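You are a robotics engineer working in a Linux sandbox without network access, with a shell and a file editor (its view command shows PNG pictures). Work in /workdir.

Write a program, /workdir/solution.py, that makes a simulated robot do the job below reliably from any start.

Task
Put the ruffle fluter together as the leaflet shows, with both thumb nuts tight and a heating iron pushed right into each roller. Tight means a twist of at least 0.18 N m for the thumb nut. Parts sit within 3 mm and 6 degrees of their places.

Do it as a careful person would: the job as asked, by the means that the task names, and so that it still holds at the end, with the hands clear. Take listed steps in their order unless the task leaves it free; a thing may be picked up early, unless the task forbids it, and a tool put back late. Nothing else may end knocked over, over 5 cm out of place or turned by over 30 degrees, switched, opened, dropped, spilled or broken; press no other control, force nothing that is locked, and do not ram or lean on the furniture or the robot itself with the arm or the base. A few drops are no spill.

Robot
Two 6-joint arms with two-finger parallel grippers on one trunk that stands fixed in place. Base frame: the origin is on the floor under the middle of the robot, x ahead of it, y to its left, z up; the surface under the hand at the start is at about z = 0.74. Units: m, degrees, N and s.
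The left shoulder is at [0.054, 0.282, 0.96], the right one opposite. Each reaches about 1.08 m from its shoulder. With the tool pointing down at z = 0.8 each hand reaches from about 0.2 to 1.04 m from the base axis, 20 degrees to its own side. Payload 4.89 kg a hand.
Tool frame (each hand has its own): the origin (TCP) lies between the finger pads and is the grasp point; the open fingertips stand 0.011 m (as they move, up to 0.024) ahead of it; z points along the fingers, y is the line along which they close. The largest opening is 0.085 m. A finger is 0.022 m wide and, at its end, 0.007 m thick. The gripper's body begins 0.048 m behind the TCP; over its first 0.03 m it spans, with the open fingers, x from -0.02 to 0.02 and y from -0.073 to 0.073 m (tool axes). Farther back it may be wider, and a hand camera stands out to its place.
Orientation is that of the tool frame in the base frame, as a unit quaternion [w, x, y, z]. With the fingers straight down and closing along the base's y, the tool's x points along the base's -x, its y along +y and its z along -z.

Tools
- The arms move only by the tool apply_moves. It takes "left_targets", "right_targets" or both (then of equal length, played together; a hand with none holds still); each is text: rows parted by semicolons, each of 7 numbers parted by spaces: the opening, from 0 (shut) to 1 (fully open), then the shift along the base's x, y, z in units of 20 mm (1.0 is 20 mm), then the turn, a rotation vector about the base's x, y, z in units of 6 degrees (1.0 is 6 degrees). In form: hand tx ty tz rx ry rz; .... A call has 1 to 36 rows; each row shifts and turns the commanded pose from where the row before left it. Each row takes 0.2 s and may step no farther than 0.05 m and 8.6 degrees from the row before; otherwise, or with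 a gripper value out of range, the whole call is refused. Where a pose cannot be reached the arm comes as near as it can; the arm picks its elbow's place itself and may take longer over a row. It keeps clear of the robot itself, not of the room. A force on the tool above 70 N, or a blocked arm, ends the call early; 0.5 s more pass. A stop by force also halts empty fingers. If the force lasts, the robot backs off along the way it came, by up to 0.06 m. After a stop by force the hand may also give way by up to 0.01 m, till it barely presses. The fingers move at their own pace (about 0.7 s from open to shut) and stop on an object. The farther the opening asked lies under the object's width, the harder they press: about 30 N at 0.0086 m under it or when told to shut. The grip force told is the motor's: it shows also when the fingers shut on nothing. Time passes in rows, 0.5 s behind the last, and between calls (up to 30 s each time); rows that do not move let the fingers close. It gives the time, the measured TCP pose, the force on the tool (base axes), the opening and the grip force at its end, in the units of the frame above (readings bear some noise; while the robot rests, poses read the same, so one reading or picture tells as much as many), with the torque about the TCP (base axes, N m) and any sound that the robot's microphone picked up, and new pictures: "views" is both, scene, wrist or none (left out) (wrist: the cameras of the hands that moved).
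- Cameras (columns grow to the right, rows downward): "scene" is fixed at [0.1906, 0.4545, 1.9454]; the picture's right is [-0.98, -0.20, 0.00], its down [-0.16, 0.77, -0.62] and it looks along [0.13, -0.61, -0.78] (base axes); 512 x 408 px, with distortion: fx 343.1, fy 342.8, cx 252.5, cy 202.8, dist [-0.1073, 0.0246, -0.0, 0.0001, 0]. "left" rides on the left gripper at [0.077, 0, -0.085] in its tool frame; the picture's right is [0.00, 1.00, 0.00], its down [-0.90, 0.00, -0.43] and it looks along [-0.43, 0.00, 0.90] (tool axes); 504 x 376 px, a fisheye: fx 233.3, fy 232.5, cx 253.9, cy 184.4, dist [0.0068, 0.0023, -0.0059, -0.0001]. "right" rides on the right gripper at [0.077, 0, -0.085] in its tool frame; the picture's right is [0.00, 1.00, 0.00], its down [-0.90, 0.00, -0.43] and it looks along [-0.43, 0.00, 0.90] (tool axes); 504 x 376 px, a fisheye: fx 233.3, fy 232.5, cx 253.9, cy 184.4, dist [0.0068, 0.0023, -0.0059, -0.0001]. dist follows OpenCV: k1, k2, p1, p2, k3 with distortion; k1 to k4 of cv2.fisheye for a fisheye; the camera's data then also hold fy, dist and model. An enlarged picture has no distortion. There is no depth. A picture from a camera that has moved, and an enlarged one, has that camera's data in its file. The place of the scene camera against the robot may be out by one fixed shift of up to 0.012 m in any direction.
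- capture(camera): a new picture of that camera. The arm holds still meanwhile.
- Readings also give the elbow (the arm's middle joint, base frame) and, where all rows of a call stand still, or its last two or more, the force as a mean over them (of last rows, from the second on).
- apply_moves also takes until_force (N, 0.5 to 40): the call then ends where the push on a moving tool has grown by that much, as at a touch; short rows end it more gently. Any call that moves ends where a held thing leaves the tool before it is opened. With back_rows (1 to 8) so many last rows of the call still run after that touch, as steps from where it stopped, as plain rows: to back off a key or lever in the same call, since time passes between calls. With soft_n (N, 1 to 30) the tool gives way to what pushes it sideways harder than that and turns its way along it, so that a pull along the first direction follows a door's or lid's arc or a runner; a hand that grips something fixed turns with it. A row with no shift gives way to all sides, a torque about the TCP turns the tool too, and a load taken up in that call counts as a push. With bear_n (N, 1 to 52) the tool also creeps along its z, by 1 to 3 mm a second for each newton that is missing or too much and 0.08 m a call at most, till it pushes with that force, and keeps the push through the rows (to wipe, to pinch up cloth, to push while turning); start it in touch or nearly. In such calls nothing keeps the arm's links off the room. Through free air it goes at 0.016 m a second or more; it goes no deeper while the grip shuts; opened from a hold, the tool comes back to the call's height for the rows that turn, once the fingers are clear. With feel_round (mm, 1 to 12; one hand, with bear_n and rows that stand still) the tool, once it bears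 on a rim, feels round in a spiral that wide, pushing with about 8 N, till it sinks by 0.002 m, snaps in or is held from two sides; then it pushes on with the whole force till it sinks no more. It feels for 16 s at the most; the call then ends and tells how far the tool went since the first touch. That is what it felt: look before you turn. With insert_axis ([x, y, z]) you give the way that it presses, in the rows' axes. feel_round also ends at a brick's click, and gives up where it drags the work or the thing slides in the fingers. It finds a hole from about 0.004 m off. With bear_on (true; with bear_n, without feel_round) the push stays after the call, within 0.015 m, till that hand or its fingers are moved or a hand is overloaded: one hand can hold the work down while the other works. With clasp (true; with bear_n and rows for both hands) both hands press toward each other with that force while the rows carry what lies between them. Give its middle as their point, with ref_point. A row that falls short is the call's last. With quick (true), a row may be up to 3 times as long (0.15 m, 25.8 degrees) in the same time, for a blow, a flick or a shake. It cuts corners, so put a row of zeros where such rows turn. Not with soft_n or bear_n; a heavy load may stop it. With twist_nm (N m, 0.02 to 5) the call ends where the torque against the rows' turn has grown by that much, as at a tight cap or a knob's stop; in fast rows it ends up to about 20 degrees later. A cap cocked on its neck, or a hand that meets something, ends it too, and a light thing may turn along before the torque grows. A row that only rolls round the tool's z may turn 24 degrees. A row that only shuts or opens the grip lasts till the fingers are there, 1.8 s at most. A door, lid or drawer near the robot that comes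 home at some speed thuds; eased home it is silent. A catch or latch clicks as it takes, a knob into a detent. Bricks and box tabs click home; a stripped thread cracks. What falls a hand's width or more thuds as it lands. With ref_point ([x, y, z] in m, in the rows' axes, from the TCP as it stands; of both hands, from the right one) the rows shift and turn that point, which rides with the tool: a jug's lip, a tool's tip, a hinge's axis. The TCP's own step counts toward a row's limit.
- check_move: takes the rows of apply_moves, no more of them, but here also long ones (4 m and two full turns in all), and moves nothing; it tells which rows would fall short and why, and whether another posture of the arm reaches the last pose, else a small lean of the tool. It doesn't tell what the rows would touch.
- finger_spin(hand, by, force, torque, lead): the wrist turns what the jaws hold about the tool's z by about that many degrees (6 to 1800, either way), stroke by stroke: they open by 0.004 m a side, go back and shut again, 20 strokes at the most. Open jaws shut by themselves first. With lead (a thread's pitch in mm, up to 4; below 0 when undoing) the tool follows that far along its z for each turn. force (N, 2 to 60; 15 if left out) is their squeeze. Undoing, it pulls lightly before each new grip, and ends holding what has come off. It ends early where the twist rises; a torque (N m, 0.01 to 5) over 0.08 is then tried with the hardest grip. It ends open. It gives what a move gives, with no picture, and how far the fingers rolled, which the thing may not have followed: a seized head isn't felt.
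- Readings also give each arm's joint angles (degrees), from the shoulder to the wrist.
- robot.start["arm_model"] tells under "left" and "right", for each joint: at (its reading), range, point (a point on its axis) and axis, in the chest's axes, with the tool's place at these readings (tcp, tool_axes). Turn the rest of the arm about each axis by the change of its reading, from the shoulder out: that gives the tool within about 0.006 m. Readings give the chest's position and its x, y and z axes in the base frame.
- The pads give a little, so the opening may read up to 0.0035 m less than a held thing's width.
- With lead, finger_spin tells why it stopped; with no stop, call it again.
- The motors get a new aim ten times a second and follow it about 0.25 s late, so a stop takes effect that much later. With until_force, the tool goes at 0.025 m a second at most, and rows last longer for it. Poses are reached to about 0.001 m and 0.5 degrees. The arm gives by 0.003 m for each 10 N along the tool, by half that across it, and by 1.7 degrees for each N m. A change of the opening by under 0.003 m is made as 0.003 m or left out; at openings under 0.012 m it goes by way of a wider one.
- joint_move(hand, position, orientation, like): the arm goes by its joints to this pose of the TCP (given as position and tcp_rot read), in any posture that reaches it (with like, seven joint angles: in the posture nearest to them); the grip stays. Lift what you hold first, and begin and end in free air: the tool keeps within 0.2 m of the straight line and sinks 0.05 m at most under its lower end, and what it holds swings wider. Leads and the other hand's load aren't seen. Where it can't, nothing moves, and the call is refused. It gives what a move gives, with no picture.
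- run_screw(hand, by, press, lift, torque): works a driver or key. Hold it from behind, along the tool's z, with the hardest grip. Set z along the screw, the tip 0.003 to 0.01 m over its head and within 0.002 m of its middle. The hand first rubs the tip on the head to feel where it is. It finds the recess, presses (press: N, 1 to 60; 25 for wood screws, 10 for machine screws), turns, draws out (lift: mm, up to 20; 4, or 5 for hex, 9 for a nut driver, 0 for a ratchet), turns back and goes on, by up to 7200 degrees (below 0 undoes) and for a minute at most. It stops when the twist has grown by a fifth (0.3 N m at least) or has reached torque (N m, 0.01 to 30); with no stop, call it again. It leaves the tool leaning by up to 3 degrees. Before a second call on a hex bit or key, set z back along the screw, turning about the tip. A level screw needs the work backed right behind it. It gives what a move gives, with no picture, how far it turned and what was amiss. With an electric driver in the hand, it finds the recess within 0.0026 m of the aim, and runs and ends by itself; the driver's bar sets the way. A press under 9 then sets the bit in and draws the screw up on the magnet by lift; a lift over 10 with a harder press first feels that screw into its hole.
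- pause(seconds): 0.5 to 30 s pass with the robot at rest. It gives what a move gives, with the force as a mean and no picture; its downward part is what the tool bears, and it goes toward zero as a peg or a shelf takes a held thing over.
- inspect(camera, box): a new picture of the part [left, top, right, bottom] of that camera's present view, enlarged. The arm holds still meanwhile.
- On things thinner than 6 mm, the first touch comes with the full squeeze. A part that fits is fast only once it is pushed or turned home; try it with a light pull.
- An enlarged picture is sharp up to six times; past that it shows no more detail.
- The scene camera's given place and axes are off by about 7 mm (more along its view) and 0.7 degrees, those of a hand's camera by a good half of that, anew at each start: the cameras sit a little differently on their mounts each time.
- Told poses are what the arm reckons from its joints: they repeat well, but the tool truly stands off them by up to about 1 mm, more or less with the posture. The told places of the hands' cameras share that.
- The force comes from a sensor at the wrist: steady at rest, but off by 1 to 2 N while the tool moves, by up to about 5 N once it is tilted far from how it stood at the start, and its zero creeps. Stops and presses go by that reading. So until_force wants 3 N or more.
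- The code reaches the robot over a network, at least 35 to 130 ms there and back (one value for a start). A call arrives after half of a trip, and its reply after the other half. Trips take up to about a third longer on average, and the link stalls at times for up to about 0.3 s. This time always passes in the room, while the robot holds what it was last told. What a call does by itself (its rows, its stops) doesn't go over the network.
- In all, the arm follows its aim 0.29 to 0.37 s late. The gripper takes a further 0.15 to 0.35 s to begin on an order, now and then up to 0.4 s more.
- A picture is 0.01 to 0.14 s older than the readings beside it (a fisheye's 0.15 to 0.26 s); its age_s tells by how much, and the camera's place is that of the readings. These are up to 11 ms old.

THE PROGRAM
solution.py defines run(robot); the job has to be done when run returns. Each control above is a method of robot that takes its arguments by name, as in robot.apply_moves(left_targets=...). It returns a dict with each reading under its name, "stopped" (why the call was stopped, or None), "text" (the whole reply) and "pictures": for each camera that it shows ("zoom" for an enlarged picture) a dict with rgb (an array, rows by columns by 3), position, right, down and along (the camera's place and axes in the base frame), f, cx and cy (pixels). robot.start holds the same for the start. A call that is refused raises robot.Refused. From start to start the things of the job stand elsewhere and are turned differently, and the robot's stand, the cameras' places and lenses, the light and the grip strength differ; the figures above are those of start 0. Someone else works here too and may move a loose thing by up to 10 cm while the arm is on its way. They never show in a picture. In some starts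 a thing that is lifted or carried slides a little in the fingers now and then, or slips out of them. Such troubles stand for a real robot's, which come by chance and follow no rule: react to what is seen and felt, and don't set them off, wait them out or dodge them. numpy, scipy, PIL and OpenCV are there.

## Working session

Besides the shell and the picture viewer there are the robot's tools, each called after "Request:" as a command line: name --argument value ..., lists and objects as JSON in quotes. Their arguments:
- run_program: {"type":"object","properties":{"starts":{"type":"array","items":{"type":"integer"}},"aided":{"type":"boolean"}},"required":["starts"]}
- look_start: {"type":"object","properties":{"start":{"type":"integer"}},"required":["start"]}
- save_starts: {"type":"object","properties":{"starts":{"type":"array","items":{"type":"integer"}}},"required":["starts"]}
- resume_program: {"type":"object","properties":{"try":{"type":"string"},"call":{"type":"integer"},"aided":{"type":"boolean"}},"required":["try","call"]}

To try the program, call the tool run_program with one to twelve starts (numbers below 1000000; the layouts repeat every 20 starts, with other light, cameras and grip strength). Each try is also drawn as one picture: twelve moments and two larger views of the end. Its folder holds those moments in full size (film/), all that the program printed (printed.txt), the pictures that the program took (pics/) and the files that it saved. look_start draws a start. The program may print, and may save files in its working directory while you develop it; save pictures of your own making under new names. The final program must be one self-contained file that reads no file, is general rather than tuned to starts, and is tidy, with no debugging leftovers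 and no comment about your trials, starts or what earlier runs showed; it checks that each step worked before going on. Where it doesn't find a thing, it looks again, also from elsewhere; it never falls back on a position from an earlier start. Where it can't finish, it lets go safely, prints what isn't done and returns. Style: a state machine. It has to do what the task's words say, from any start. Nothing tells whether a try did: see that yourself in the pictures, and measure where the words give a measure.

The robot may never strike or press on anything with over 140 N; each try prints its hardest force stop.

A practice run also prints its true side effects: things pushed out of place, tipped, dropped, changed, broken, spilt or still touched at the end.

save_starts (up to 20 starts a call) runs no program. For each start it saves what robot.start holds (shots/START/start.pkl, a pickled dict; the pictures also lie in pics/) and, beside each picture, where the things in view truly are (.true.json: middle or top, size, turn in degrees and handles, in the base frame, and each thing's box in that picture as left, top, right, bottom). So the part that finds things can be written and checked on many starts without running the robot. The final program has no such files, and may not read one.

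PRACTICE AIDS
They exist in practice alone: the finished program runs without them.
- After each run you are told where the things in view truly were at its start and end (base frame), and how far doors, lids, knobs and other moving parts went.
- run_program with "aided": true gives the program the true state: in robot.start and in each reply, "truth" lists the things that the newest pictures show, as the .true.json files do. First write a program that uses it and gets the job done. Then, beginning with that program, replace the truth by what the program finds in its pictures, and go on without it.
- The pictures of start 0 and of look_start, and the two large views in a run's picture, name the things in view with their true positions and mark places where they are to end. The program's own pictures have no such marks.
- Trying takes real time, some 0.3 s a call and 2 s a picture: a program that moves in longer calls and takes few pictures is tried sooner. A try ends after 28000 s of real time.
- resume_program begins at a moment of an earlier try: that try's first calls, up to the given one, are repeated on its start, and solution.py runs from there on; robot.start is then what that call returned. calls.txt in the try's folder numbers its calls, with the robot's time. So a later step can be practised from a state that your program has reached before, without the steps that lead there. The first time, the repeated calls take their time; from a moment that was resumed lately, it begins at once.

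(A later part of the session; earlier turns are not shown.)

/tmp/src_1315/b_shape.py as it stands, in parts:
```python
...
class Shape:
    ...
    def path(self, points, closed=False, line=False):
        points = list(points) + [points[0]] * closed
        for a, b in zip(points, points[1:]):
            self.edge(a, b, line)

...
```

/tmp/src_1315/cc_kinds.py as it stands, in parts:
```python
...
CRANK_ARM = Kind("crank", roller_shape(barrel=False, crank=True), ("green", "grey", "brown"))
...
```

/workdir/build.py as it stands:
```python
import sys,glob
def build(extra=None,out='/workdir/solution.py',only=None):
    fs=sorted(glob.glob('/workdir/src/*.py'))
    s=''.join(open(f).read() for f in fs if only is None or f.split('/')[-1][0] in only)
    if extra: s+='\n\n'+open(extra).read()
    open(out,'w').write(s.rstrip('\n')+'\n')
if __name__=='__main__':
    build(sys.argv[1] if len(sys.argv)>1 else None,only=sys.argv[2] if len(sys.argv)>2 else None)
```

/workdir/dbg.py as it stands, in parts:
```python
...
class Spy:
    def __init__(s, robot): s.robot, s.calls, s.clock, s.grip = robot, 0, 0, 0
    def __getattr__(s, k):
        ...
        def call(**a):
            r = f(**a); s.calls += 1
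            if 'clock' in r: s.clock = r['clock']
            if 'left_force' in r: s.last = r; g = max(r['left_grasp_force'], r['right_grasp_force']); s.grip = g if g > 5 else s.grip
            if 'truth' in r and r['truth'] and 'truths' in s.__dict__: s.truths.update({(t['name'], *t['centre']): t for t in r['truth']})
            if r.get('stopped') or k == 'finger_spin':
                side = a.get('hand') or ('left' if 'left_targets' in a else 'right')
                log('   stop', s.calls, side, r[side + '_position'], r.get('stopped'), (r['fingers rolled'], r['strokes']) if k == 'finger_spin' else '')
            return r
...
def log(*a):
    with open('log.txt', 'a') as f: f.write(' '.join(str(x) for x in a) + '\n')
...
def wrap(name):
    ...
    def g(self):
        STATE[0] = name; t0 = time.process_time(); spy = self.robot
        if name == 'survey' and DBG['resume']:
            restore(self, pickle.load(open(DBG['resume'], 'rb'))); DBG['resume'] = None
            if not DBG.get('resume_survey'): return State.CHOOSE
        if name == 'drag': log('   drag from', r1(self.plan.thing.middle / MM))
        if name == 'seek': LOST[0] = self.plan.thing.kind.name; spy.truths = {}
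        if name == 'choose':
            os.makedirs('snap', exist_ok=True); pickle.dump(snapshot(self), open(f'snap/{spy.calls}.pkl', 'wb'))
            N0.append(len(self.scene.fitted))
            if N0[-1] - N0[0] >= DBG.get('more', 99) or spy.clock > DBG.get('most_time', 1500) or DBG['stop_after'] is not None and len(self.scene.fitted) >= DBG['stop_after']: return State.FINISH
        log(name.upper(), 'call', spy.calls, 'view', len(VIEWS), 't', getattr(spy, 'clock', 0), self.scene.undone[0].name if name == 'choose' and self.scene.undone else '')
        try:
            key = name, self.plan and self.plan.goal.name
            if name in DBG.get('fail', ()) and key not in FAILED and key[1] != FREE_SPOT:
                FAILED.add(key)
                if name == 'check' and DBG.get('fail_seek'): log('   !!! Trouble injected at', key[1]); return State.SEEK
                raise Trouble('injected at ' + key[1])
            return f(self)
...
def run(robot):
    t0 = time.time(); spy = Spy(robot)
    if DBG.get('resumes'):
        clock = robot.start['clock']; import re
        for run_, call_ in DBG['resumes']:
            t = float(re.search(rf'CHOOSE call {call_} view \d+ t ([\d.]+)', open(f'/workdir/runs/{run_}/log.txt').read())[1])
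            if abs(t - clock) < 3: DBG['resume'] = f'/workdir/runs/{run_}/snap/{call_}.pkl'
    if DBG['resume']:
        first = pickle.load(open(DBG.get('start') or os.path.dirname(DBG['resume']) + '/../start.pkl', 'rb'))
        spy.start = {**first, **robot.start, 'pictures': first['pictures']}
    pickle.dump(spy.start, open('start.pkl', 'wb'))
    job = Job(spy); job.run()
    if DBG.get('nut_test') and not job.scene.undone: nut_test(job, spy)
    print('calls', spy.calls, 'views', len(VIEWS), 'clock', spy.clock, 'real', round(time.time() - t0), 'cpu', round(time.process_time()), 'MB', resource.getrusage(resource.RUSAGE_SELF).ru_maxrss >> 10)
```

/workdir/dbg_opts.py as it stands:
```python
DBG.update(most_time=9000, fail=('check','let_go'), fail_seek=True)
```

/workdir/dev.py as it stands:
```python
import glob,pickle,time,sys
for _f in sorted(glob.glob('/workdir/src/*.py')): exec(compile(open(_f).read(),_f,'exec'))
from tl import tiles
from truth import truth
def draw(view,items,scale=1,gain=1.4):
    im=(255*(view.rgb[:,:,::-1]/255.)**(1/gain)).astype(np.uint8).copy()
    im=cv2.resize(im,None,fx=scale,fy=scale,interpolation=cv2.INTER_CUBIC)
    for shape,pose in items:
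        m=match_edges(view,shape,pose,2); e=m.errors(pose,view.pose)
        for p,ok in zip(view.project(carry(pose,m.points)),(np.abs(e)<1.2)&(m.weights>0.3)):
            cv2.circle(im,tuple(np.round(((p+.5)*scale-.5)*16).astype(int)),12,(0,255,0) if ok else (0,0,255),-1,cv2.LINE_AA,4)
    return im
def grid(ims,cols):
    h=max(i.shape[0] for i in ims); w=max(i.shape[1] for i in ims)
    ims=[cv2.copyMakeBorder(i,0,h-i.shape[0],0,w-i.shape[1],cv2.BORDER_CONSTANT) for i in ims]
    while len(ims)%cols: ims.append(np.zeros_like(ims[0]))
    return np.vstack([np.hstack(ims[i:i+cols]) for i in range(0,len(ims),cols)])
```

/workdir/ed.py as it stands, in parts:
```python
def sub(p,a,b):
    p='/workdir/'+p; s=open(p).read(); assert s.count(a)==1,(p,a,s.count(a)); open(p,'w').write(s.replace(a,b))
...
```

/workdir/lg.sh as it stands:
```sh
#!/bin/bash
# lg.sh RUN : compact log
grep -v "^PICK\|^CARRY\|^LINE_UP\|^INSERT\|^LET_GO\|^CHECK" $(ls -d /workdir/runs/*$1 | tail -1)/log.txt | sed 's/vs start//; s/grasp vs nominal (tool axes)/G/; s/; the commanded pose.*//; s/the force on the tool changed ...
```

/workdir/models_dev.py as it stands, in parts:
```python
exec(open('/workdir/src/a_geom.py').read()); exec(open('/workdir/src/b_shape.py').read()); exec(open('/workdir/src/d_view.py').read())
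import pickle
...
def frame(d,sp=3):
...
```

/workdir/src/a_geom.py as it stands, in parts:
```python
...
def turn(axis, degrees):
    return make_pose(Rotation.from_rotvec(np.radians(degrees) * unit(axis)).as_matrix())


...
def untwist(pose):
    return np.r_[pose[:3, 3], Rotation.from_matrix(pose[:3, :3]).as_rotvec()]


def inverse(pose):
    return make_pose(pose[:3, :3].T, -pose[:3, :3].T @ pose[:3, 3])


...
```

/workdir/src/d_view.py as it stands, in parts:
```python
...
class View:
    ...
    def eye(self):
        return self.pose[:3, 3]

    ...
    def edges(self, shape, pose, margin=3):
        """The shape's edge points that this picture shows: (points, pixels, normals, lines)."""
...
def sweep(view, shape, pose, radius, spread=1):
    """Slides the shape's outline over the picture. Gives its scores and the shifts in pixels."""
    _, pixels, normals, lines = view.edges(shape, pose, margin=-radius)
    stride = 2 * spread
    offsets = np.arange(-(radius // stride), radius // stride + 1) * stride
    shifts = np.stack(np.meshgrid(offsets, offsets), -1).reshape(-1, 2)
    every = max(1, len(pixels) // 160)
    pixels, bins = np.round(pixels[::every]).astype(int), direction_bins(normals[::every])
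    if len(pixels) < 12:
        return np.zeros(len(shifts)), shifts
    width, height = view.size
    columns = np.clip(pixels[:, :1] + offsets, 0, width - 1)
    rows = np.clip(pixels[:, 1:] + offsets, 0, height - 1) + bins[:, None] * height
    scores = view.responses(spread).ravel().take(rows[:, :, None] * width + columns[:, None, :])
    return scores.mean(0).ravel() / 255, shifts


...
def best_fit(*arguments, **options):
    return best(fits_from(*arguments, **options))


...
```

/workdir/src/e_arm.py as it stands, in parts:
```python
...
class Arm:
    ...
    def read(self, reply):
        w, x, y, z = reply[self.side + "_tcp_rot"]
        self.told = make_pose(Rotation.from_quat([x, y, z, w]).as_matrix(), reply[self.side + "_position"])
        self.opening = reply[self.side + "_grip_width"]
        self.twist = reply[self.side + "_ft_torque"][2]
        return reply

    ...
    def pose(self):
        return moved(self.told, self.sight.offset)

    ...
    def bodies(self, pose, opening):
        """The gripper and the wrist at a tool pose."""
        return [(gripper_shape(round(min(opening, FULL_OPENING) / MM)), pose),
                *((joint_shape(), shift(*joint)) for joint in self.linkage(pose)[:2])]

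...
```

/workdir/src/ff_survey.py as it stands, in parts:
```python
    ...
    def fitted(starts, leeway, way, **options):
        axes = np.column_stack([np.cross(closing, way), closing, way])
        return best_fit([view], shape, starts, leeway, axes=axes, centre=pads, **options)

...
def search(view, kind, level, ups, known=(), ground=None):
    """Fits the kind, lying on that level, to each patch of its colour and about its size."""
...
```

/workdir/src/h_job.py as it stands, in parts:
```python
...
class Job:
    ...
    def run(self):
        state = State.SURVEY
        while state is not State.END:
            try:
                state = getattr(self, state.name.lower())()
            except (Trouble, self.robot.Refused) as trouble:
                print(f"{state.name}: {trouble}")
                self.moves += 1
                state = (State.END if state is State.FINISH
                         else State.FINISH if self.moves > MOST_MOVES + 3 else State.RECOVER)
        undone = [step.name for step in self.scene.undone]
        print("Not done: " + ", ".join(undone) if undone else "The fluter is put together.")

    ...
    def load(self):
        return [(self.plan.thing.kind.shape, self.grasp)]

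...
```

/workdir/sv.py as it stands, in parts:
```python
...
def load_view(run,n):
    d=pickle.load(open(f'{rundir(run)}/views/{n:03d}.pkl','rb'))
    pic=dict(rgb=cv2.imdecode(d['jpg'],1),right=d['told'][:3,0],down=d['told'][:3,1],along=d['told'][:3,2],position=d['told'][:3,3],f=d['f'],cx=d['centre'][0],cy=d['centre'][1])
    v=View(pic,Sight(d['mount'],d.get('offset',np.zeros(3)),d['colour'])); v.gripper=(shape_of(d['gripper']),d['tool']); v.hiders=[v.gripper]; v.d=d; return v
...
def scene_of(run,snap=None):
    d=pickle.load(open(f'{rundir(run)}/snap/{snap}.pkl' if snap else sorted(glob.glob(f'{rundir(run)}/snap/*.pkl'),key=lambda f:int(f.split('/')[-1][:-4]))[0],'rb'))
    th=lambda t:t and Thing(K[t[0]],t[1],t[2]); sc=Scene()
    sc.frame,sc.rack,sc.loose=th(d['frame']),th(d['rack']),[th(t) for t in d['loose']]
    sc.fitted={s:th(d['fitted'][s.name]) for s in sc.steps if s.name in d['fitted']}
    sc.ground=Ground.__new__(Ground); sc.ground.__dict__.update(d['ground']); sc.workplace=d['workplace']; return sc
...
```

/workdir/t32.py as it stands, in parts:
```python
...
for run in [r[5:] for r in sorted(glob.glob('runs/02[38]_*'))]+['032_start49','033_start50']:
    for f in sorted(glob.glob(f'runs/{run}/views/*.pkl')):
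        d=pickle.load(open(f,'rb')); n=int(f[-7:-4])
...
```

```bash
cd /workdir; ls runs/035_start91 runs/035_start91/film | tr '\n' ' '; python3 - <<'E'
import json,glob
f=sorted(glob.glob('shots/*/*scene*.true.json'))[:1] or sorted(glob.glob('shots/*/*/*.true.json'))[:1]
print(f); d=json.load(open(f[0])); print([t for t in (d if isinstance(d,list) else d.get('things',d)) if 'crank' in str(t)])
E
python3 - <<'E'
import ast,re,collections
import build; build.build(out='/tmp/final.py')
s=open('/tmp/final.py').read(); t=ast.parse(s)
names=collections.Counter(re.findall(r'[A-Za-z_]\w*',s))
for n in ast.walk(t):
    if isinstance(n,(ast.FunctionDef,ast.ClassDef)) and names[n.name]<2: print('unused def',n.name)
    if isinstance(n,ast.FunctionDef):
        st={x.id for x in ast.walk(n) if isinstance(x,ast.Name) and isinstance(x.ctx,ast.Store)}|{a.arg for a in n.args.args}
        ld={x.id for x in ast.walk(n) if isinstance(x,ast.Name) and isinstance(x.ctx,ast.Load)}
        u=st-ld-{'_','self'}
        if u: print('unused in',n.name,u)
print([k for k,v in names.items() if v==1 and k.isupper()])
at=collections.Counter((n.attr,type(n.ctx).__name__) for n in ast.walk(t) if isinstance(n,ast.Attribute))
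print('attrs never read',[a for a,c in at if c=='Store' and (a,'Load') not in at])
L=s.split('\n'); print(len(L),'lines; >120:',sum(len(l)>120 for l in L),'max',max(map(len,L)))
E
```

```text
runs/035_start91: calls.txt film film.png log.txt pics printed.txt snap solution.py start.pkl views  runs/035_start91/film: 00_0s.png 01_40s.png 02_88s.png 03_203s.png 04_280s.png 05_390s.png 06_556s.png 07_769s.png 08_1065s.png 09_1365s.png 10_1594s.png 11_1810s.png ['shots/0/pics/000_left.true.json']
[{'name': 'crank roller', 'centre': [0.464, -0.265, 0.755], 'size': [0.183, 0.029, 0.049], 'yaw': 154.0, 'tilt': 9, 'foot_top_z': [0.716, 0.794], 'box': [10, 56, 46, 140]}]
unused in sweep {'lines'}
unused def choose
unused def pick
unused def press
unused def line_up
unused def insert
unused def tighten
unused def let_go
unused def check
unused def recover
['TCP', 'MORPH_ELLIPSE', 'INTER_LINEAR', 'BORDER_REPLICATE', 'CV_32F', 'RETR_EXTERNAL', 'CHAIN_APPROX_SIMPLE']
attrs never read []
2131 lines; >120: 15 max 127
```

```bash
cd /workdir; cat > t37.py <<'E'
from sv import *
import re
for r in sorted(glob.glob('runs/03[45]_start*')):
    try: L=open(r+'/log.txt').read()
    except: continue
    if 'put together' not in (open(r+'/printed.txt').read() if os.path.exists(r+'/printed.txt') else '') if (os:=__import__('os')) else 0: continue
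    sc=scene_of(r,sorted(int(f.split('/')[-1][:-4]) for f in glob.glob(r+'/snap/*'))[-1]); step=sc.steps[2]; out=[]
    n0=int(re.search(r'CHOOSE call \d+ view (\d+) t [\d.]+ left double',L)[1])-1
    for n in range(n0,len(glob.glob(r+'/views/*'))):
        v=load_view(r,n); v.hiders+=sc.bodies(without=sc.fitted[step]); P=sc.frame.pose@step.place
        if v.d['state'] not in('check','seek','line_up') or len(v.edges(CRANK_ARM.shape,P)[0])<70: continue
        f=best_fit([v],CRANK_ARM.shape,[P@turn(X,a) for a in range(-24,25,3)],(1.5,.3,.3,4,0,0),axes=P[:3,:3],centre=P[:3,3])
        if f.share>.55: out.append(f'{n}:{np.degrees(untwist(inverse(P)@f.pose)[3]):.0f}')
    print(r[5:],*out)
E
python3 t37.py
```

```text
034_start60 50:1 60:1 63:1 75:-0 89:-1
034_start62 71:1 84:1 86:2 88:-0 105:1 114:6 115:1
034_start63 44:1 54:0 57:1 59:0 69:1 81:-1 107:1 109:6
034_start73 46:3 56:2 59:4 61:3 71:-3 83:-6 90:4 91:3 96:4 97:3 109:4 120:1 122:8
034_start76 67:0 71:1 99:0 102:-0 104:-1 133:0 143:-6 172:-1
034_start78 44:0 54:-0 57:1 59:-1 83:-6 102:-5 104:-4
035_start86 52:1 68:-1 71:1 73:0 92:-1 96:0
035_start87 50:0 63:-0 65:0 81:-2
035_start90 46:-4 62:-4 65:-3 67:-5 87:-4
035_start91 44:-1 54:-0 57:-1 59:-1 75:-1 84:-1 85:-3 107:-9 109:-9 117:-5 118:-5 120:-3 128:-3
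035_start92 46:-0 59:-0 61:-1 73:-1 89:-9
035_start95 77:-1 87:-8 117:1
```

```bash
cd /workdir; python3 - <<'E'
from ed import *
sub('src/d_view.py','_, pixels, normals, lines = view.edges(shape, pose, margin=-radius)','_, pixels, normals, _ = view.edges(shape, pose, margin=-radius)')
sub('dbg.py',"""            if r.get('stopped') or""","""            for t in r.get('truth') or ():
                if t['name'] == 'crank roller': s.crank = t.get('tilt', 0)
            if r.get('stopped') or""")
sub('dbg.py',"s.robot, s.calls, s.clock, s.grip = robot, 0, 0, 0","s.robot, s.calls, s.clock, s.grip, s.crank = robot, 0, 0, 0, None")
sub('dbg.py',"            N0.append(len(self.scene.fitted))","            N0.append(len(self.scene.fitted))\n            if spy.crank is not None and N0[-1] > 2: log('   crank tilt', N0[-1], spy.crank)")
E
cat > /tmp/doc.txt <<'E'
"""Puts the ruffle fluter together in the order of its leaflet.

The hand cameras find each part by fitting a model of its edges to enlarged pictures. For each step
a planner picks a hand and a grip; the part is measured in the fingers, lined up, felt home and
checked by eye. A part that has been moved or has slipped is sought and taken anew. `Job` is the
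state machine that runs all this.
"""
E
cat /tmp/doc.txt src/a_geom.py > /tmp/a.py; cp /tmp/a.py src/a_geom.py
echo "DBG.update(most_time=9000, drop=0.25, seed=7, nut_test=True)" > dbg_opts.py; python3 build.py dbg.py; cp -r src /tmp/src_1925
```

```text
(no output)
```

Request:
run_program --starts '[121,125,126,127,130,132]' --aided true

```text
start 121: the program ran to its end; ended at 1916 s after 835 calls; force stops 0; side effects: none; picture: runs/038_start121/film.png
truly, at the start (base frame, m): half bearing middle [0.549, 0.324, 0.748], turned -46.0 degrees; half bearing middle [0.621, 0.164, 0.748], turned -74.0 degrees; double bearing middle [0.718, 0.256, 0.755], turned -120.0 degrees; rubber buffer middle [0.558, 0.2, 0.747], turned 11.0 degrees; half bearing middle [0.639, 0.238, 0.748], turned 69.0 degrees; half bearing middle [0.527, 0.1, 0.748], turned -89.0 degrees; double bearing middle [0.372, 0.203, 0.755], turned -69.0 degrees; rubber buffer middle [0.442, 0.387, 0.747], turned -113.0 degrees; crank roller middle [0.497, -0.057, 0.755], turned 84.0 degrees; plain roller middle [0.697, -0.254, 0.784], turned -87.0 degrees; heating iron middle [0.749, -0.237, 0.774], turned -87.0 degrees; heating iron middle [0.794, -0.235, 0.774], turned -87.0 degrees; fluter yoke middle [0.847, 0.336, 0.753], turned -169.0 degrees; feed block middle [0.766, 0.16, 0.767], turned -42.0 degrees; thumb nut middle [0.712, -0.014, 0.748], turned -66.0 degrees; thumb nut middle [0.814, -0.095, 0.748], turned -162.0 degrees
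truly, at the end (base frame, m): half bearing middle [0.65, 0.088, 0.782], turned -90.0 degrees; half bearing middle [0.65, -0.028, 0.782], turned 90.0 degrees; double bearing middle [0.65, -0.028, 0.805], turned -90.0 degrees; rubber buffer middle [0.65, 0.088, 0.842], turned -90.0 degrees; half bearing middle [0.65, -0.028, 0.828], turned -90.0 degrees; half bearing middle [0.65, 0.088, 0.828], turned -90.0 degrees; double bearing middle [0.65, 0.088, 0.805], turned -90.0 degrees; rubber buffer middle [0.65, -0.028, 0.842], turned -90.0 degrees; crank roller middle [0.645, 0.009, 0.78], turned -90.0 degrees; plain roller middle [0.65, 0.029, 0.819], turned -90.0 degrees; heating iron middle [0.65, 0.064, 0.819], turned -90.0 degrees; heating iron middle [0.65, 0.064, 0.789], turned -90.0 degrees; fluter yoke middle [0.651, 0.031, 0.863], turned 90.0 degrees; feed block middle [0.605, 0.03, 0.779], turned 90.0 degrees; thumb nut middle [0.669, -0.028, 0.864], turned -122.0 degrees; thumb nut middle [0.669, 0.088, 0.864], turned 8.0 degrees
CARRY: dropped on purpose
CARRY: dropped on purpose
CARRY: dropped on purpose
CARRY: dropped on purpose
The fluter is put together.
nut test left thumb nut 0.15 0.08 0.07 0.22
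nut test right thumb nut 0.02 0.17 0.24 0.33
calls 835 views 156 clock 1915.8 real 2352 cpu 369 MB 375

start 125: the program ran to its end; ended at 2010 s after 896 calls; force stops 0; side effects: none; picture: runs/038_start125/film.png
truly, at the start (base frame, m): half bearing middle [0.403, 0.314, 0.748], turned -15.0 degrees; half bearing middle [0.616, 0.113, 0.748], turned -109.0 degrees; double bearing middle [0.393, 0.109, 0.755], turned 73.0 degrees; rubber buffer middle [0.634, 0.281, 0.747], turned 153.0 degrees; half bearing middle [0.465, 0.193, 0.748], turned 141.0 degrees; half bearing middle [0.412, -0.033, 0.748], turned -124.0 degrees; double bearing middle [0.709, 0.268, 0.755], turned -109.0 degrees; rubber buffer middle [0.76, -0.059, 0.747], turned 61.0 degrees; crank roller middle [0.444, -0.249, 0.763], turned -58.0 degrees; plain roller middle [0.574, -0.318, 0.784], turned -90.0 degrees; heating iron middle [0.627, -0.302, 0.774], turned -90.0 degrees; heating iron middle [0.672, -0.302, 0.774], turned -90.0 degrees; fluter yoke middle [0.73, 0.149, 0.753], turned 23.0 degrees; feed block middle [0.703, 0.028, 0.767], turned -29.0 degrees; thumb nut middle [0.692, -0.131, 0.748], turned -20.0 degrees; thumb nut middle [0.612, -0.197, 0.748], turned 126.0 degrees
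truly, at the end (base frame, m): half bearing middle [0.6, -0.128, 0.782], turned -90.0 degrees; half bearing middle [0.616, 0.113, 0.748], turned -109.0 degrees; double bearing middle [0.6, -0.012, 0.805], turned 90.0 degrees; rubber buffer middle [0.634, 0.281, 0.747], turned 153.0 degrees; half bearing middle [0.6, -0.012, 0.782], turned -90.0 degrees; half bearing middle [0.412, -0.033, 0.748], turned -124.0 degrees; double bearing middle [0.6, -0.128, 0.805], turned -90.0 degrees; rubber buffer middle [0.76, -0.059, 0.747], turned 61.0 degrees; crank roller middle [0.601, -0.089, 0.779], turned -90.0 degrees; plain roller middle [0.605, -0.089, 0.837], turned -99.0 degrees; heating iron middle [0.627, -0.302, 0.774], turned -90.0 degrees; heating iron middle [0.672, -0.302, 0.774], turned -90.0 degrees; fluter yoke middle [0.73, 0.149, 0.753], turned 23.0 degrees; feed block middle [0.703, 0.028, 0.767], turned -29.0 degrees; thumb nut middle [0.692, -0.131, 0.748], turned -20.0 degrees; thumb nut middle [0.485, 0.089, 0.748], turned 36.0 degrees
PICK: the double bearing is not where it was seen
CARRY: dropped on purpose
CHOOSE: no plain roller is to be seen
CHOOSE: no plain roller is to be seen
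CHOOSE: no plain roller is to be seen
CHOOSE: no plain roller is to be seen
CHOOSE: no plain roller is to be seen
CHOOSE: no plain roller is to be seen
CHOOSE: no plain roller is to be seen
Not done: plain roller, left upper half bearing, right upper half bearing, left rubber buffer, right rubber buffer, yoke, left thumb nut, right thumb nut, feed block, lower heating iron, upper heating iron
calls 896 views 256 clock 2009.7 real 2401 cpu 792 MB 364

start 126: the program ran to its end; ended at 4022 s after 1433 calls; force stops 0; side effects: none; picture: runs/038_start126/film.png
truly, at the start (base frame, m): half bearing middle [0.783, 0.03, 0.748], turned 76.0 degrees; half bearing middle [0.551, 0.004, 0.748], turned -57.0 degrees; double bearing middle [0.693, 0.332, 0.755], turned 21.0 degrees; rubber buffer middle [0.822, -0.055, 0.747], turned -125.0 degrees; half bearing middle [0.599, 0.231, 0.748], turned 30.0 degrees; half bearing middle [0.529, 0.053, 0.748], turned -64.0 degrees; double bearing middle [0.504, 0.29, 0.755], turned 88.0 degrees; rubber buffer middle [0.8, 0.077, 0.747], turned -63.0 degrees; crank roller middle [0.479, -0.216, 0.755], turned -112.0 degrees; plain roller middle [0.769, -0.301, 0.784], turned -109.0 degrees; heating iron middle [0.823, -0.304, 0.774], turned -109.0 degrees; heating iron middle [0.866, -0.318, 0.774], turned -109.0 degrees; fluter yoke middle [0.867, 0.268, 0.753], turned 36.0 degrees; feed block middle [0.679, 0.107, 0.767], turned -77.0 degrees; thumb nut middle [0.833, 0.023, 0.748], turned 86.0 degrees; thumb nut middle [0.827, -0.161, 0.748], turned 7.0 degrees
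truly, at the end (base frame, m): half bearing middle [0.7, -0.012, 0.782], turned 90.0 degrees; half bearing middle [0.7, -0.012, 0.828], turned 90.0 degrees; double bearing middle [0.7, -0.012, 0.805], turned -90.0 degrees; rubber buffer middle [0.7, -0.012, 0.842], turned 90.0 degrees; half bearing middle [0.7, -0.127, 0.828], turned 90.0 degrees; half bearing middle [0.7, -0.127, 0.782], turned 90.0 degrees; double bearing middle [0.7, -0.128, 0.805], turned -90.0 degrees; rubber buffer middle [0.7, -0.128, 0.843], turned 90.0 degrees; crank roller middle [0.701, -0.089, 0.779], turned -90.0 degrees; plain roller middle [0.7, -0.07, 0.82], turned 90.0 degrees; heating iron middle [0.823, -0.304, 0.774], turned -109.0 degrees; heating iron middle [0.866, -0.318, 0.774], turned -109.0 degrees; fluter yoke middle [0.701, -0.069, 0.863], turned -90.0 degrees; feed block middle [0.679, 0.107, 0.767], turned -77.0 degrees; thumb nut middle [0.719, -0.012, 0.864], turned -159.0 degrees; thumb nut middle [0.72, -0.128, 0.865], turned 145.0 degrees
CARRY: dropped on purpose
CARRY: dropped on purpose
CARRY: dropped on purpose
CARRY: dropped on purpose
TIGHTEN: the thumb nut does not get tight
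CHOOSE: no thumb nut is to be seen
CHOOSE: no thumb nut is to be seen
CHOOSE: no thumb nut is to be seen
CHOOSE: no thumb nut is to be seen
CHOOSE: no thumb nut is to be seen
CHOOSE: no thumb nut is to be seen
Not done: right thumb nut, feed block, lower heating iron, upper heating iron
calls 1433 views 371 clock 4022.2 real 5101 cpu 1121 MB 442

start 127: the program ran to its end; ended at 2080 s after 940 calls; force stops 0; side effects: none; picture: runs/038_start127/film.png
truly, at the start (base frame, m): half bearing middle [0.513, -0.08, 0.748], turned -48.0 degrees; half bearing middle [0.463, -0.03, 0.748], turned -88.0 degrees; double bearing middle [0.638, 0.142, 0.755], turned -119.0 degrees; rubber buffer middle [0.562, 0.179, 0.747], turned 59.0 degrees; half bearing middle [0.799, -0.061, 0.748], turned 62.0 degrees; half bearing middle [0.646, 0.052, 0.748], turned -59.0 degrees; double bearing middle [0.846, 0.049, 0.755], turned 62.0 degrees; rubber buffer middle [0.744, -0.225, 0.747], turned -52.0 degrees; crank roller middle [0.529, -0.322, 0.755], turned 123.0 degrees; plain roller middle [0.741, -0.375, 0.784], turned -77.0 degrees; heating iron middle [0.789, -0.348, 0.774], turned -77.0 degrees; heating iron middle [0.833, -0.338, 0.774], turned -77.0 degrees; fluter yoke middle [0.806, 0.154, 0.753], turned 103.0 degrees; feed block middle [0.498, -0.134, 0.767], turned -171.0 degrees; thumb nut middle [0.765, -0.174, 0.748], turned 174.0 degrees; thumb nut middle [0.733, -0.129, 0.748], turned -109.0 degrees
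truly, at the end (base frame, m): half bearing middle [0.65, -0.177, 0.782], turned 90.0 degrees; half bearing middle [0.65, -0.062, 0.828], turned 90.0 degrees; double bearing middle [0.65, -0.061, 0.805], turned -90.0 degrees; rubber buffer middle [0.65, -0.177, 0.842], turned 90.0 degrees; half bearing middle [0.65, -0.061, 0.782], turned 90.0 degrees; half bearing middle [0.65, -0.178, 0.828], turned 90.0 degrees; double bearing middle [0.65, -0.178, 0.805], turned 90.0 degrees; rubber buffer middle [0.65, -0.061, 0.842], turned -90.0 degrees; crank roller middle [0.651, -0.14, 0.779], turned -90.0 degrees; plain roller middle [0.65, -0.121, 0.819], turned 90.0 degrees; heating iron middle [0.65, -0.086, 0.819], turned -90.0 degrees; heating iron middle [0.65, -0.085, 0.789], turned -90.0 degrees; fluter yoke middle [0.651, -0.119, 0.863], turned -90.0 degrees; feed block middle [0.605, -0.12, 0.779], turned -89.0 degrees; thumb nut middle [0.669, -0.062, 0.864], turned -126.0 degrees; thumb nut middle [0.669, -0.178, 0.864], turned 42.0 degrees
CARRY: dropped on purpose
CARRY: dropped on purpose
PICK: the half bearing is not where it was seen
CARRY: dropped on purpose
The fluter is put together.
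nut test left thumb nut 0.09 0.01 0.14 0.22
nut test right thumb nut 0.04 0.12 0.31 0.27
calls 940 views 152 clock 2079.8 real 2754 cpu 400 MB 378

start 130: the program ran to its end; ended at 3035 s after 1303 calls; force stops 0; side effects: none; picture: runs/038_start130/film.png
truly, at the start (base frame, m): half bearing middle [0.783, 0.088, 0.748], turned -169.0 degrees; half bearing middle [0.478, 0.179, 0.748], turned -111.0 degrees; double bearing middle [0.413, 0.285, 0.755], turned -51.0 degrees; rubber buffer middle [0.759, 0.388, 0.747], turned 12.0 degrees; half bearing middle [0.517, 0.119, 0.748], turned 86.0 degrees; half bearing middle [0.465, 0.085, 0.748], turned -81.0 degrees; double bearing middle [0.844, 0.223, 0.755], turned -173.0 degrees; rubber buffer middle [0.495, 0.302, 0.747], turned 30.0 degrees; crank roller middle [0.668, -0.099, 0.755], turned 5.0 degrees; plain roller middle [0.643, -0.249, 0.784], turned -87.0 degrees; heating iron middle [0.695, -0.231, 0.774], turned -87.0 degrees; heating iron middle [0.74, -0.229, 0.774], turned -87.0 degrees; fluter yoke middle [0.691, 0.219, 0.753], turned -97.0 degrees; feed block middle [0.796, 0.151, 0.767], turned -165.0 degrees; thumb nut middle [0.728, 0.052, 0.748], turned -45.0 degrees; thumb nut middle [0.804, -0.039, 0.748], turned -19.0 degrees
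truly, at the end (base frame, m): half bearing middle [0.65, -0.028, 0.782], turned 90.0 degrees; half bearing middle [0.65, -0.028, 0.828], turned -90.0 degrees; double bearing middle [0.65, -0.028, 0.805], turned -90.0 degrees; rubber buffer middle [0.65, 0.088, 0.843], turned -90.0 degrees; half bearing middle [0.65, 0.088, 0.782], turned 90.0 degrees; half bearing middle [0.65, 0.088, 0.828], turned 90.0 degrees; double bearing middle [0.65, 0.088, 0.805], turned -90.0 degrees; rubber buffer middle [0.65, -0.028, 0.842], turned 90.0 degrees; crank roller middle [0.65, 0.01, 0.779], turned -90.0 degrees; plain roller middle [0.65, 0.031, 0.819], turned -90.0 degrees; heating iron middle [0.664, 0.049, 0.872], turned -88.0 degrees; heating iron middle [0.65, 0.064, 0.789], turned -90.0 degrees; fluter yoke middle [0.651, 0.031, 0.863], turned 90.0 degrees; feed block middle [0.605, 0.03, 0.779], turned 90.0 degrees; thumb nut middle [0.669, -0.028, 0.864], turned -101.0 degrees; thumb nut middle [0.669, 0.088, 0.864], turned 167.0 degrees
CARRY: dropped on purpose
CARRY: dropped on purpose
LINE_UP: the rubber buffer has slid too far in the fingers
CARRY: dropped on purpose
CARRY: dropped on purpose
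CHOOSE: no heating iron is to be seen
CHOOSE: no heating iron is to be seen
CHOOSE: no heating iron is to be seen
CHOOSE: no heating iron is to be seen
CHOOSE: no heating iron is to be seen
CHOOSE: no heating iron is to be seen
CHOOSE: no heating iron is to be seen
Not done: upper heating iron
calls 1303 views 317 clock 3035.1 real 3431 cpu 743 MB 377

start 132: the program ran to its end; ended at 2330 s after 1023 calls; force stops 0; side effects: none; picture: runs/038_start132/film.png
truly, at the start (base frame, m): half bearing middle [0.751, 0.23, 0.748], turned 99.0 degrees; half bearing middle [0.569, 0.245, 0.748], turned -103.0 degrees; double bearing middle [0.783, 0.172, 0.755], turned -178.0 degrees; rubber buffer middle [0.838, 0.125, 0.747], turned -69.0 degrees; half bearing middle [0.559, 0.076, 0.748], turned 52.0 degrees; half bearing middle [0.504, 0.052, 0.748], turned -89.0 degrees; double bearing middle [0.598, 0.389, 0.755], turned 60.0 degrees; rubber buffer middle [0.516, 0.277, 0.747], turned 67.0 degrees; crank roller middle [0.714, -0.211, 0.774], turned -97.0 degrees; plain roller middle [0.776, -0.198, 0.784], turned -97.0 degrees; heating iron middle [0.83, -0.19, 0.774], turned -97.0 degrees; heating iron middle [0.875, -0.195, 0.774], turned -97.0 degrees; fluter yoke middle [0.876, 0.262, 0.753], turned -80.0 degrees; feed block middle [0.786, -0.06, 0.767], turned 115.0 degrees; thumb nut middle [0.847, 0.075, 0.748], turned 38.0 degrees; thumb nut middle [0.848, -0.056, 0.748], turned 136.0 degrees
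truly, at the end (base frame, m): half bearing middle [0.7, -0.028, 0.782], turned 90.0 degrees; half bearing middle [0.7, -0.028, 0.828], turned -90.0 degrees; double bearing middle [0.7, -0.028, 0.805], turned 90.0 degrees; rubber buffer middle [0.7, -0.028, 0.842], turned 90.0 degrees; half bearing middle [0.7, 0.088, 0.782], turned 90.0 degrees; half bearing middle [0.7, 0.088, 0.828], turned 90.0 degrees; double bearing middle [0.7, 0.088, 0.805], turned -90.0 degrees; rubber buffer middle [0.7, 0.088, 0.842], turned 90.0 degrees; crank roller middle [0.7, 0.01, 0.779], turned -90.0 degrees; plain roller middle [0.7, 0.029, 0.819], turned 90.0 degrees; heating iron middle [0.7, 0.064, 0.789], turned -90.0 degrees; heating iron middle [0.7, 0.064, 0.819], turned -90.0 degrees; fluter yoke middle [0.701, 0.031, 0.863], turned -90.0 degrees; feed block middle [0.654, 0.029, 0.779], turned 90.0 degrees; thumb nut middle [0.719, 0.088, 0.864], turned 133.0 degrees; thumb nut middle [0.719, -0.028, 0.864], turned -83.0 degrees
CARRY: dropped on purpose
CARRY: the right hand was stopped: stopped in row 4 (right hand): the held thing left the tool; the commanded pose is now the measured one
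CARRY: dropped on purpose
CARRY: dropped on purpose
PICK: the feed block is not where it was seen
CARRY: the right hand was stopped: stopped in row 5 (right hand): the held thing left the tool; the commanded pose is now the measured one
CARRY: dropped on purpose
The fluter is put together.
nut test left thumb nut -0.02 0.22 0.33 0.27
nut test right thumb nut 0.31 0.24 0.2 0.13
calls 1023 views 188 clock 2330.4 real 3222 cpu 907 MB 360
```

```bash
cd /workdir; for r in 121 125 126 127 130 132; do echo "$r crank: $(grep 'crank tilt' runs/038_start$r/log.txt | awk '{printf "%s:%s ", $3,$4}' | tr ' ' '\n' | uniq | tr '\n' ' ')"; done; for r in 121 127; do grep wrench runs/038_start$r/log.txt | sed 's/, / /g'; done; ./lg.sh 038_start126 | awk '/right thumb nut/{f=1} f' | cut -c1-190 | head -60
```

```text
121 crank: 3:1 4:1 5:1 5:33 6:33 7:33 8:33 8:32 9:32 10:32 11:32 11:30 12:30 12:26 13:26 14:26 15:26 16:26 
125 crank: 3:5 4:5 5:5 5:4 
126 crank: 3:0 4:0 5:0 5:1 6:1 7:1 8:1 9:1 10:1 11:1 12:1 12:4 
127 crank: 3:2 4:2 5:2 5:3 6:3 7:3 8:3 9:3 10:3 10:4 11:4 12:4 13:4 14:4 15:4 16:4 
130 crank: 3:0 4:0 5:0 6:0 7:0 8:0 9:0 10:0 11:0 11:1 12:1 13:1 14:1 15:1 
132 crank: 3:0 4:0 4:2 5:2 5:3 6:3 7:3 8:3 9:3 10:3 11:3 11:4 12:4 13:4 14:4 15:4 16:4 
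   wrench 0.32 [0.19 0.13 -0.03 0.2 0.3 0.27 0.32 0.33] grip 41.4
   wrench 0.22 [0.19 0.21 0.24 0.2 0.15 0.06 0.15 0.24 0.24 0.25] grip 40.5
   wrench 0.3 [0.18 0.17 0.01 0.19 0.32 0.28] grip 41.0
   wrench 0.24 [0.21 0.27 0.2 0.22 0.23 0.22 0.2 0.19 0.13 0.05] grip 32.5
   wrench 0.31 [0.26 0.24 0.21 0.17 0.08 -0.04 0.21 0.33 0.29] grip 32.7
   wrench 0.25 [-0.05 0.15 0.18 0.18 0.19 0.27 0.21 0.25 0.2 0.21] grip 32.4
   wrench 0.24 [0.02 0.12 0.26 0.23 0.23 0.16 0.12 0.02 0.13 0.26] grip 32.7
   wrench 0.26 [0.14 0.07 -0.03 0.23 0.28 0.25 0.2 0.15 0.05 0.05] grip 33.1
   wrench 0.3 [0.23 0.17 0.07 -0.05 0.25 0.26 0.29 0.21 0.14 0.05] grip 32.5
   wrench 0.26 [0.26 0.23 0.16 0.07 -0.05 0.19 0.31 0.24 0.2 0.16] grip 32.4
   wrench 0.29 [0.22 0.29 0.24 0.2 0.09 0.0 0.12 0.3 0.25 0.23] grip 32.5
   wrench 0.3 [-0.05 0.21 0.32 0.26] grip 32.2
   plan right thumb nut [0.828 -0.162 0.748] -> left thumb nut tilts 0 0 grip [0 0 30.7] [0.87 -0.5 0] open 37.4 standoff 0 cost 1.2 goalcost 0 cpu 3.8
   fit 127 thumb nut share 0.78 merit 59  [-1.2 0.5 0] [0 0 -2.9]
   fit 127 thumb nut share 0.4 merit -32  [-4.3 2.2 0] [0 0 -1.3]
   fit 127 thumb nut share 0.3 merit -60  [-3.5 1.7 0] [0 0 -1.7]
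   opening 24.8 G [0 0 0.1] [-0.3 0 0.3]
   DROP thumb nut at [-58.0 18.0 153.0]
   !!! Trouble dropped on purpose
   opening 16.8 G [0 0 0.1] [-0.3 0 0.3]
RECOVER call 627 view 128 t 1224.0 
SEEK call 630 view 128 t 1228.2 
   examine 138 thumb nut [0.807 -0.015 0.748] 0.85 -> thumb nut [0.808 -0.015 0.749] [-0.01 0.01 -1.0] 0.72
   true thumb nut [0.833 0.023 0.748] 86.0 0
   true thumb nut [0.808 -0.014 0.748] -117.0 180
   last loose thumb nut [0.8083 -0.0147 0.749] up [-0.01 0.01 -1.0] q 0.72
   crank tilt 11 1
CHOOSE call 660 view 138 t 1284.6 left thumb nut
   plan left thumb nut [0.834 0.022 0.748] -> left thumb nut tilts 0 0 grip [0 0 30.7] [-0.71 -0.71 0] open 37.4 standoff 0 cost 1.3 goalcost 0 cpu 3.4
   fit 138 thumb nut share 0.8 merit 62  [0.3 -0.5 0] [0 0 0.3]
   fit 138 thumb nut share 0.25 merit -77  [1.9 1.5 0] [0 0 -0.9]
   fit 138 thumb nut share 0.23 merit -82  [1.9 1.4 0] [0 0 0.2]
   opening 24.8 G [0.3 0 0.1] [0.3 -0.4 0.2]
   fit 139 thumb nut share 0.52 merit 3  [0 0.7 0] [0.4 0 0.1]
   fit 139 thumb nut share 0.89 merit 70  [0.2 -0.1 0.6] [0 -1.5 0]
   opening 24.8 G [0 -0.9 -0.5] [0.6 -1.8 0.3]
   fit 140 thumb nut share 0.72 merit 41  [0 2.9 0] [-0.5 0 -0.1]
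   fit 140 thumb nut share 0.91 merit 78  [0.1 0 0.4] [0 -0.7 0]
   fit 141 frame share 0.76 merit 80  [0.1 0 0] [0 0 0]
   opening 24.8 G [-0.2 0.4 -0.9] [0.1 -2.5 0.2]
   stop 677 left [0.7193 -0.0131 0.894] stopped in row 8 (left hand): touch
   at [-0.1 -0.1 6.3] [0 0 0.1] force [0.2 -0.2 0.8]
   at [-0.1 -0.1 6.3] [0 0 0.1] force [0.2 -0.2 0.8]
TIGHTEN call 677 view 142 t 1332.0 
   at [-0.1 -0.1 6.3] [0 0 0.1] force [0.2 -0.2 0.8]
   stop 683 left [0.7182 -0.0122 0.8917] None (1000.0 7)
   stop 684 left [0.7193 -0.0118 0.8901] None (900.0 6)
   stop 685 left [0.7188 -0.012 0.8895] the twist at the wrist rose to the torque asked for (302.0 4)
   wrench 0.3 [0.13 0.19 0.16 0.2 0.24 0.26 0.25 0.32 0.29] grip 42.9
   fit 142 frame share 0.46 merit -5  [0.4 0.3 0] [0 0 0]
   fit 142 thumb nut share 0.85 merit 74  [-0.4 0 1.7] [1.5 -0.2 0.4]
   crank tilt 11 1
CHOOSE call 707 view 143 t 1533.9 left thumb nut
   crank tilt 12 1
CHOOSE call 707 view 143 t 1533.9 right thumb nut
   plan left thumb nut [0.808 -0.015 0.749] -> free spot tilts 1 0 grip [0 0 -10.7] [0.71 -0.71 0] open 37.4 standoff 2.0 cost 62.3 goalcost 60.0 cpu 6.6
   fit 143 thumb nut share 0.55 merit 16  [-0.1 0 0] [0 0 -2.0]
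   fit 143 thumb nut share 0.72 merit 46  [2.2 2.5 0] [0 0 -1.5]
   fit 143 thumb nut share 0.73 merit 47  [2.2 2.5 0] [0 0 -1.5]
   crank tilt 12 1
CHOOSE call 710 view 144 t 1547.9 right thumb nut
   plan right thumb nut [0.811 -0.012 0.749] -> right thumb nut tilts 1 0 grip [0 0 30.7] [0.87 -0.5 0] open 37.4 standoff 0 cost 1.2 goalcost 0 cpu 3.3
   fit 144 thumb nut share 0.62 merit 24  [-4.2 -1.2 0] [0 0 -2.1]
   fit 144 thumb nut share 0.57 merit 20  [-1.9 -2.7 0] [0 0 -2.0]
   fit 144 thumb nut share 0.58 merit 25  [-1.9 -2.7 0] [0 0 -1.8]
   crank tilt 12 1
CHOOSE call 714 view 145 t 1563.4 right thumb nut
   plan right thumb nut [0.806 -0.013 0.749] -> right thumb nut tilts 1 0 grip [0 0 30.7] [0.87 -0.5 0] open 37.4 standoff 0 cost 1.2 goalcost 0 cpu 3.5
   fit 145 thumb nut share 0.69 merit 40  [-0.4 -0.1 0] [0 0 -2.4]
   fit 145 thumb nut share 0.52 merit 7  [2.1 -1.5 0] [0 0 -2.3]
   fit 145 thumb nut share 0.56 merit 18  [2.1 -1.6 0] [0 0 -1.6]
   opening 25.6 G [0 0 0] [0 0.3 -0.1]
```

```bash
cd /workdir; ls; cat dbg_opts.py; wc -l src/*.py; ls runs 2>/dev/null | tail -20
```

```text
build.py
chk.py
dbg.py
dbg_opts.py
dev.py
drops.py
ed.py
exp1.py
fit_frame.py
fit_frame2.py
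fit_frame3.py
fit_parts.py
lg.sh
lib0.py
models_dev.py
mont.py
ortho.py
pics
runs
shots
slides.py
solution.py
src
start0
sv.py
t1.py
t10.py
t11.py
t12.py
t13.py
t14.py
t15.py
t16.py
t17.py
t18.py
t19.py
t2.py
t20.py
t21.py
t22.py
t23.py
t24.py
t25.py
t26.py
t27.py
t28.py
t29.py
t29_after.txt
t29_before.txt
t3.py
t30.py
t31.py
t32.py
t33.py
t34.py
t35.py
t36.py
t37.py
t4.py
t5.py
t6.py
t7.py
t8.py
t9.py
t_survey.py
tile.py
tl.py
tri.py
truth.py
v
DBG.update(most_time=9000, drop=0.25, seed=7, nut_test=True)
   107 src/a_geom.py
   136 src/b_shape.py
   180 src/c_parts.py
   149 src/cc_kinds.py
   332 src/d_view.py
   184 src/e_arm.py
   240 src/f_scene.py
   282 src/ff_survey.py
   185 src/g_plan.py
   342 src/h_job.py
  2137 total
035_start86
035_start87
035_start89
035_start90
035_start91
035_start92
035_start95
035_start99
036_start89
036_start91
036_start99
037_start89
037_start91
037_start99
038_start121
038_start125
038_start126
038_start127
038_start130
038_start132
```

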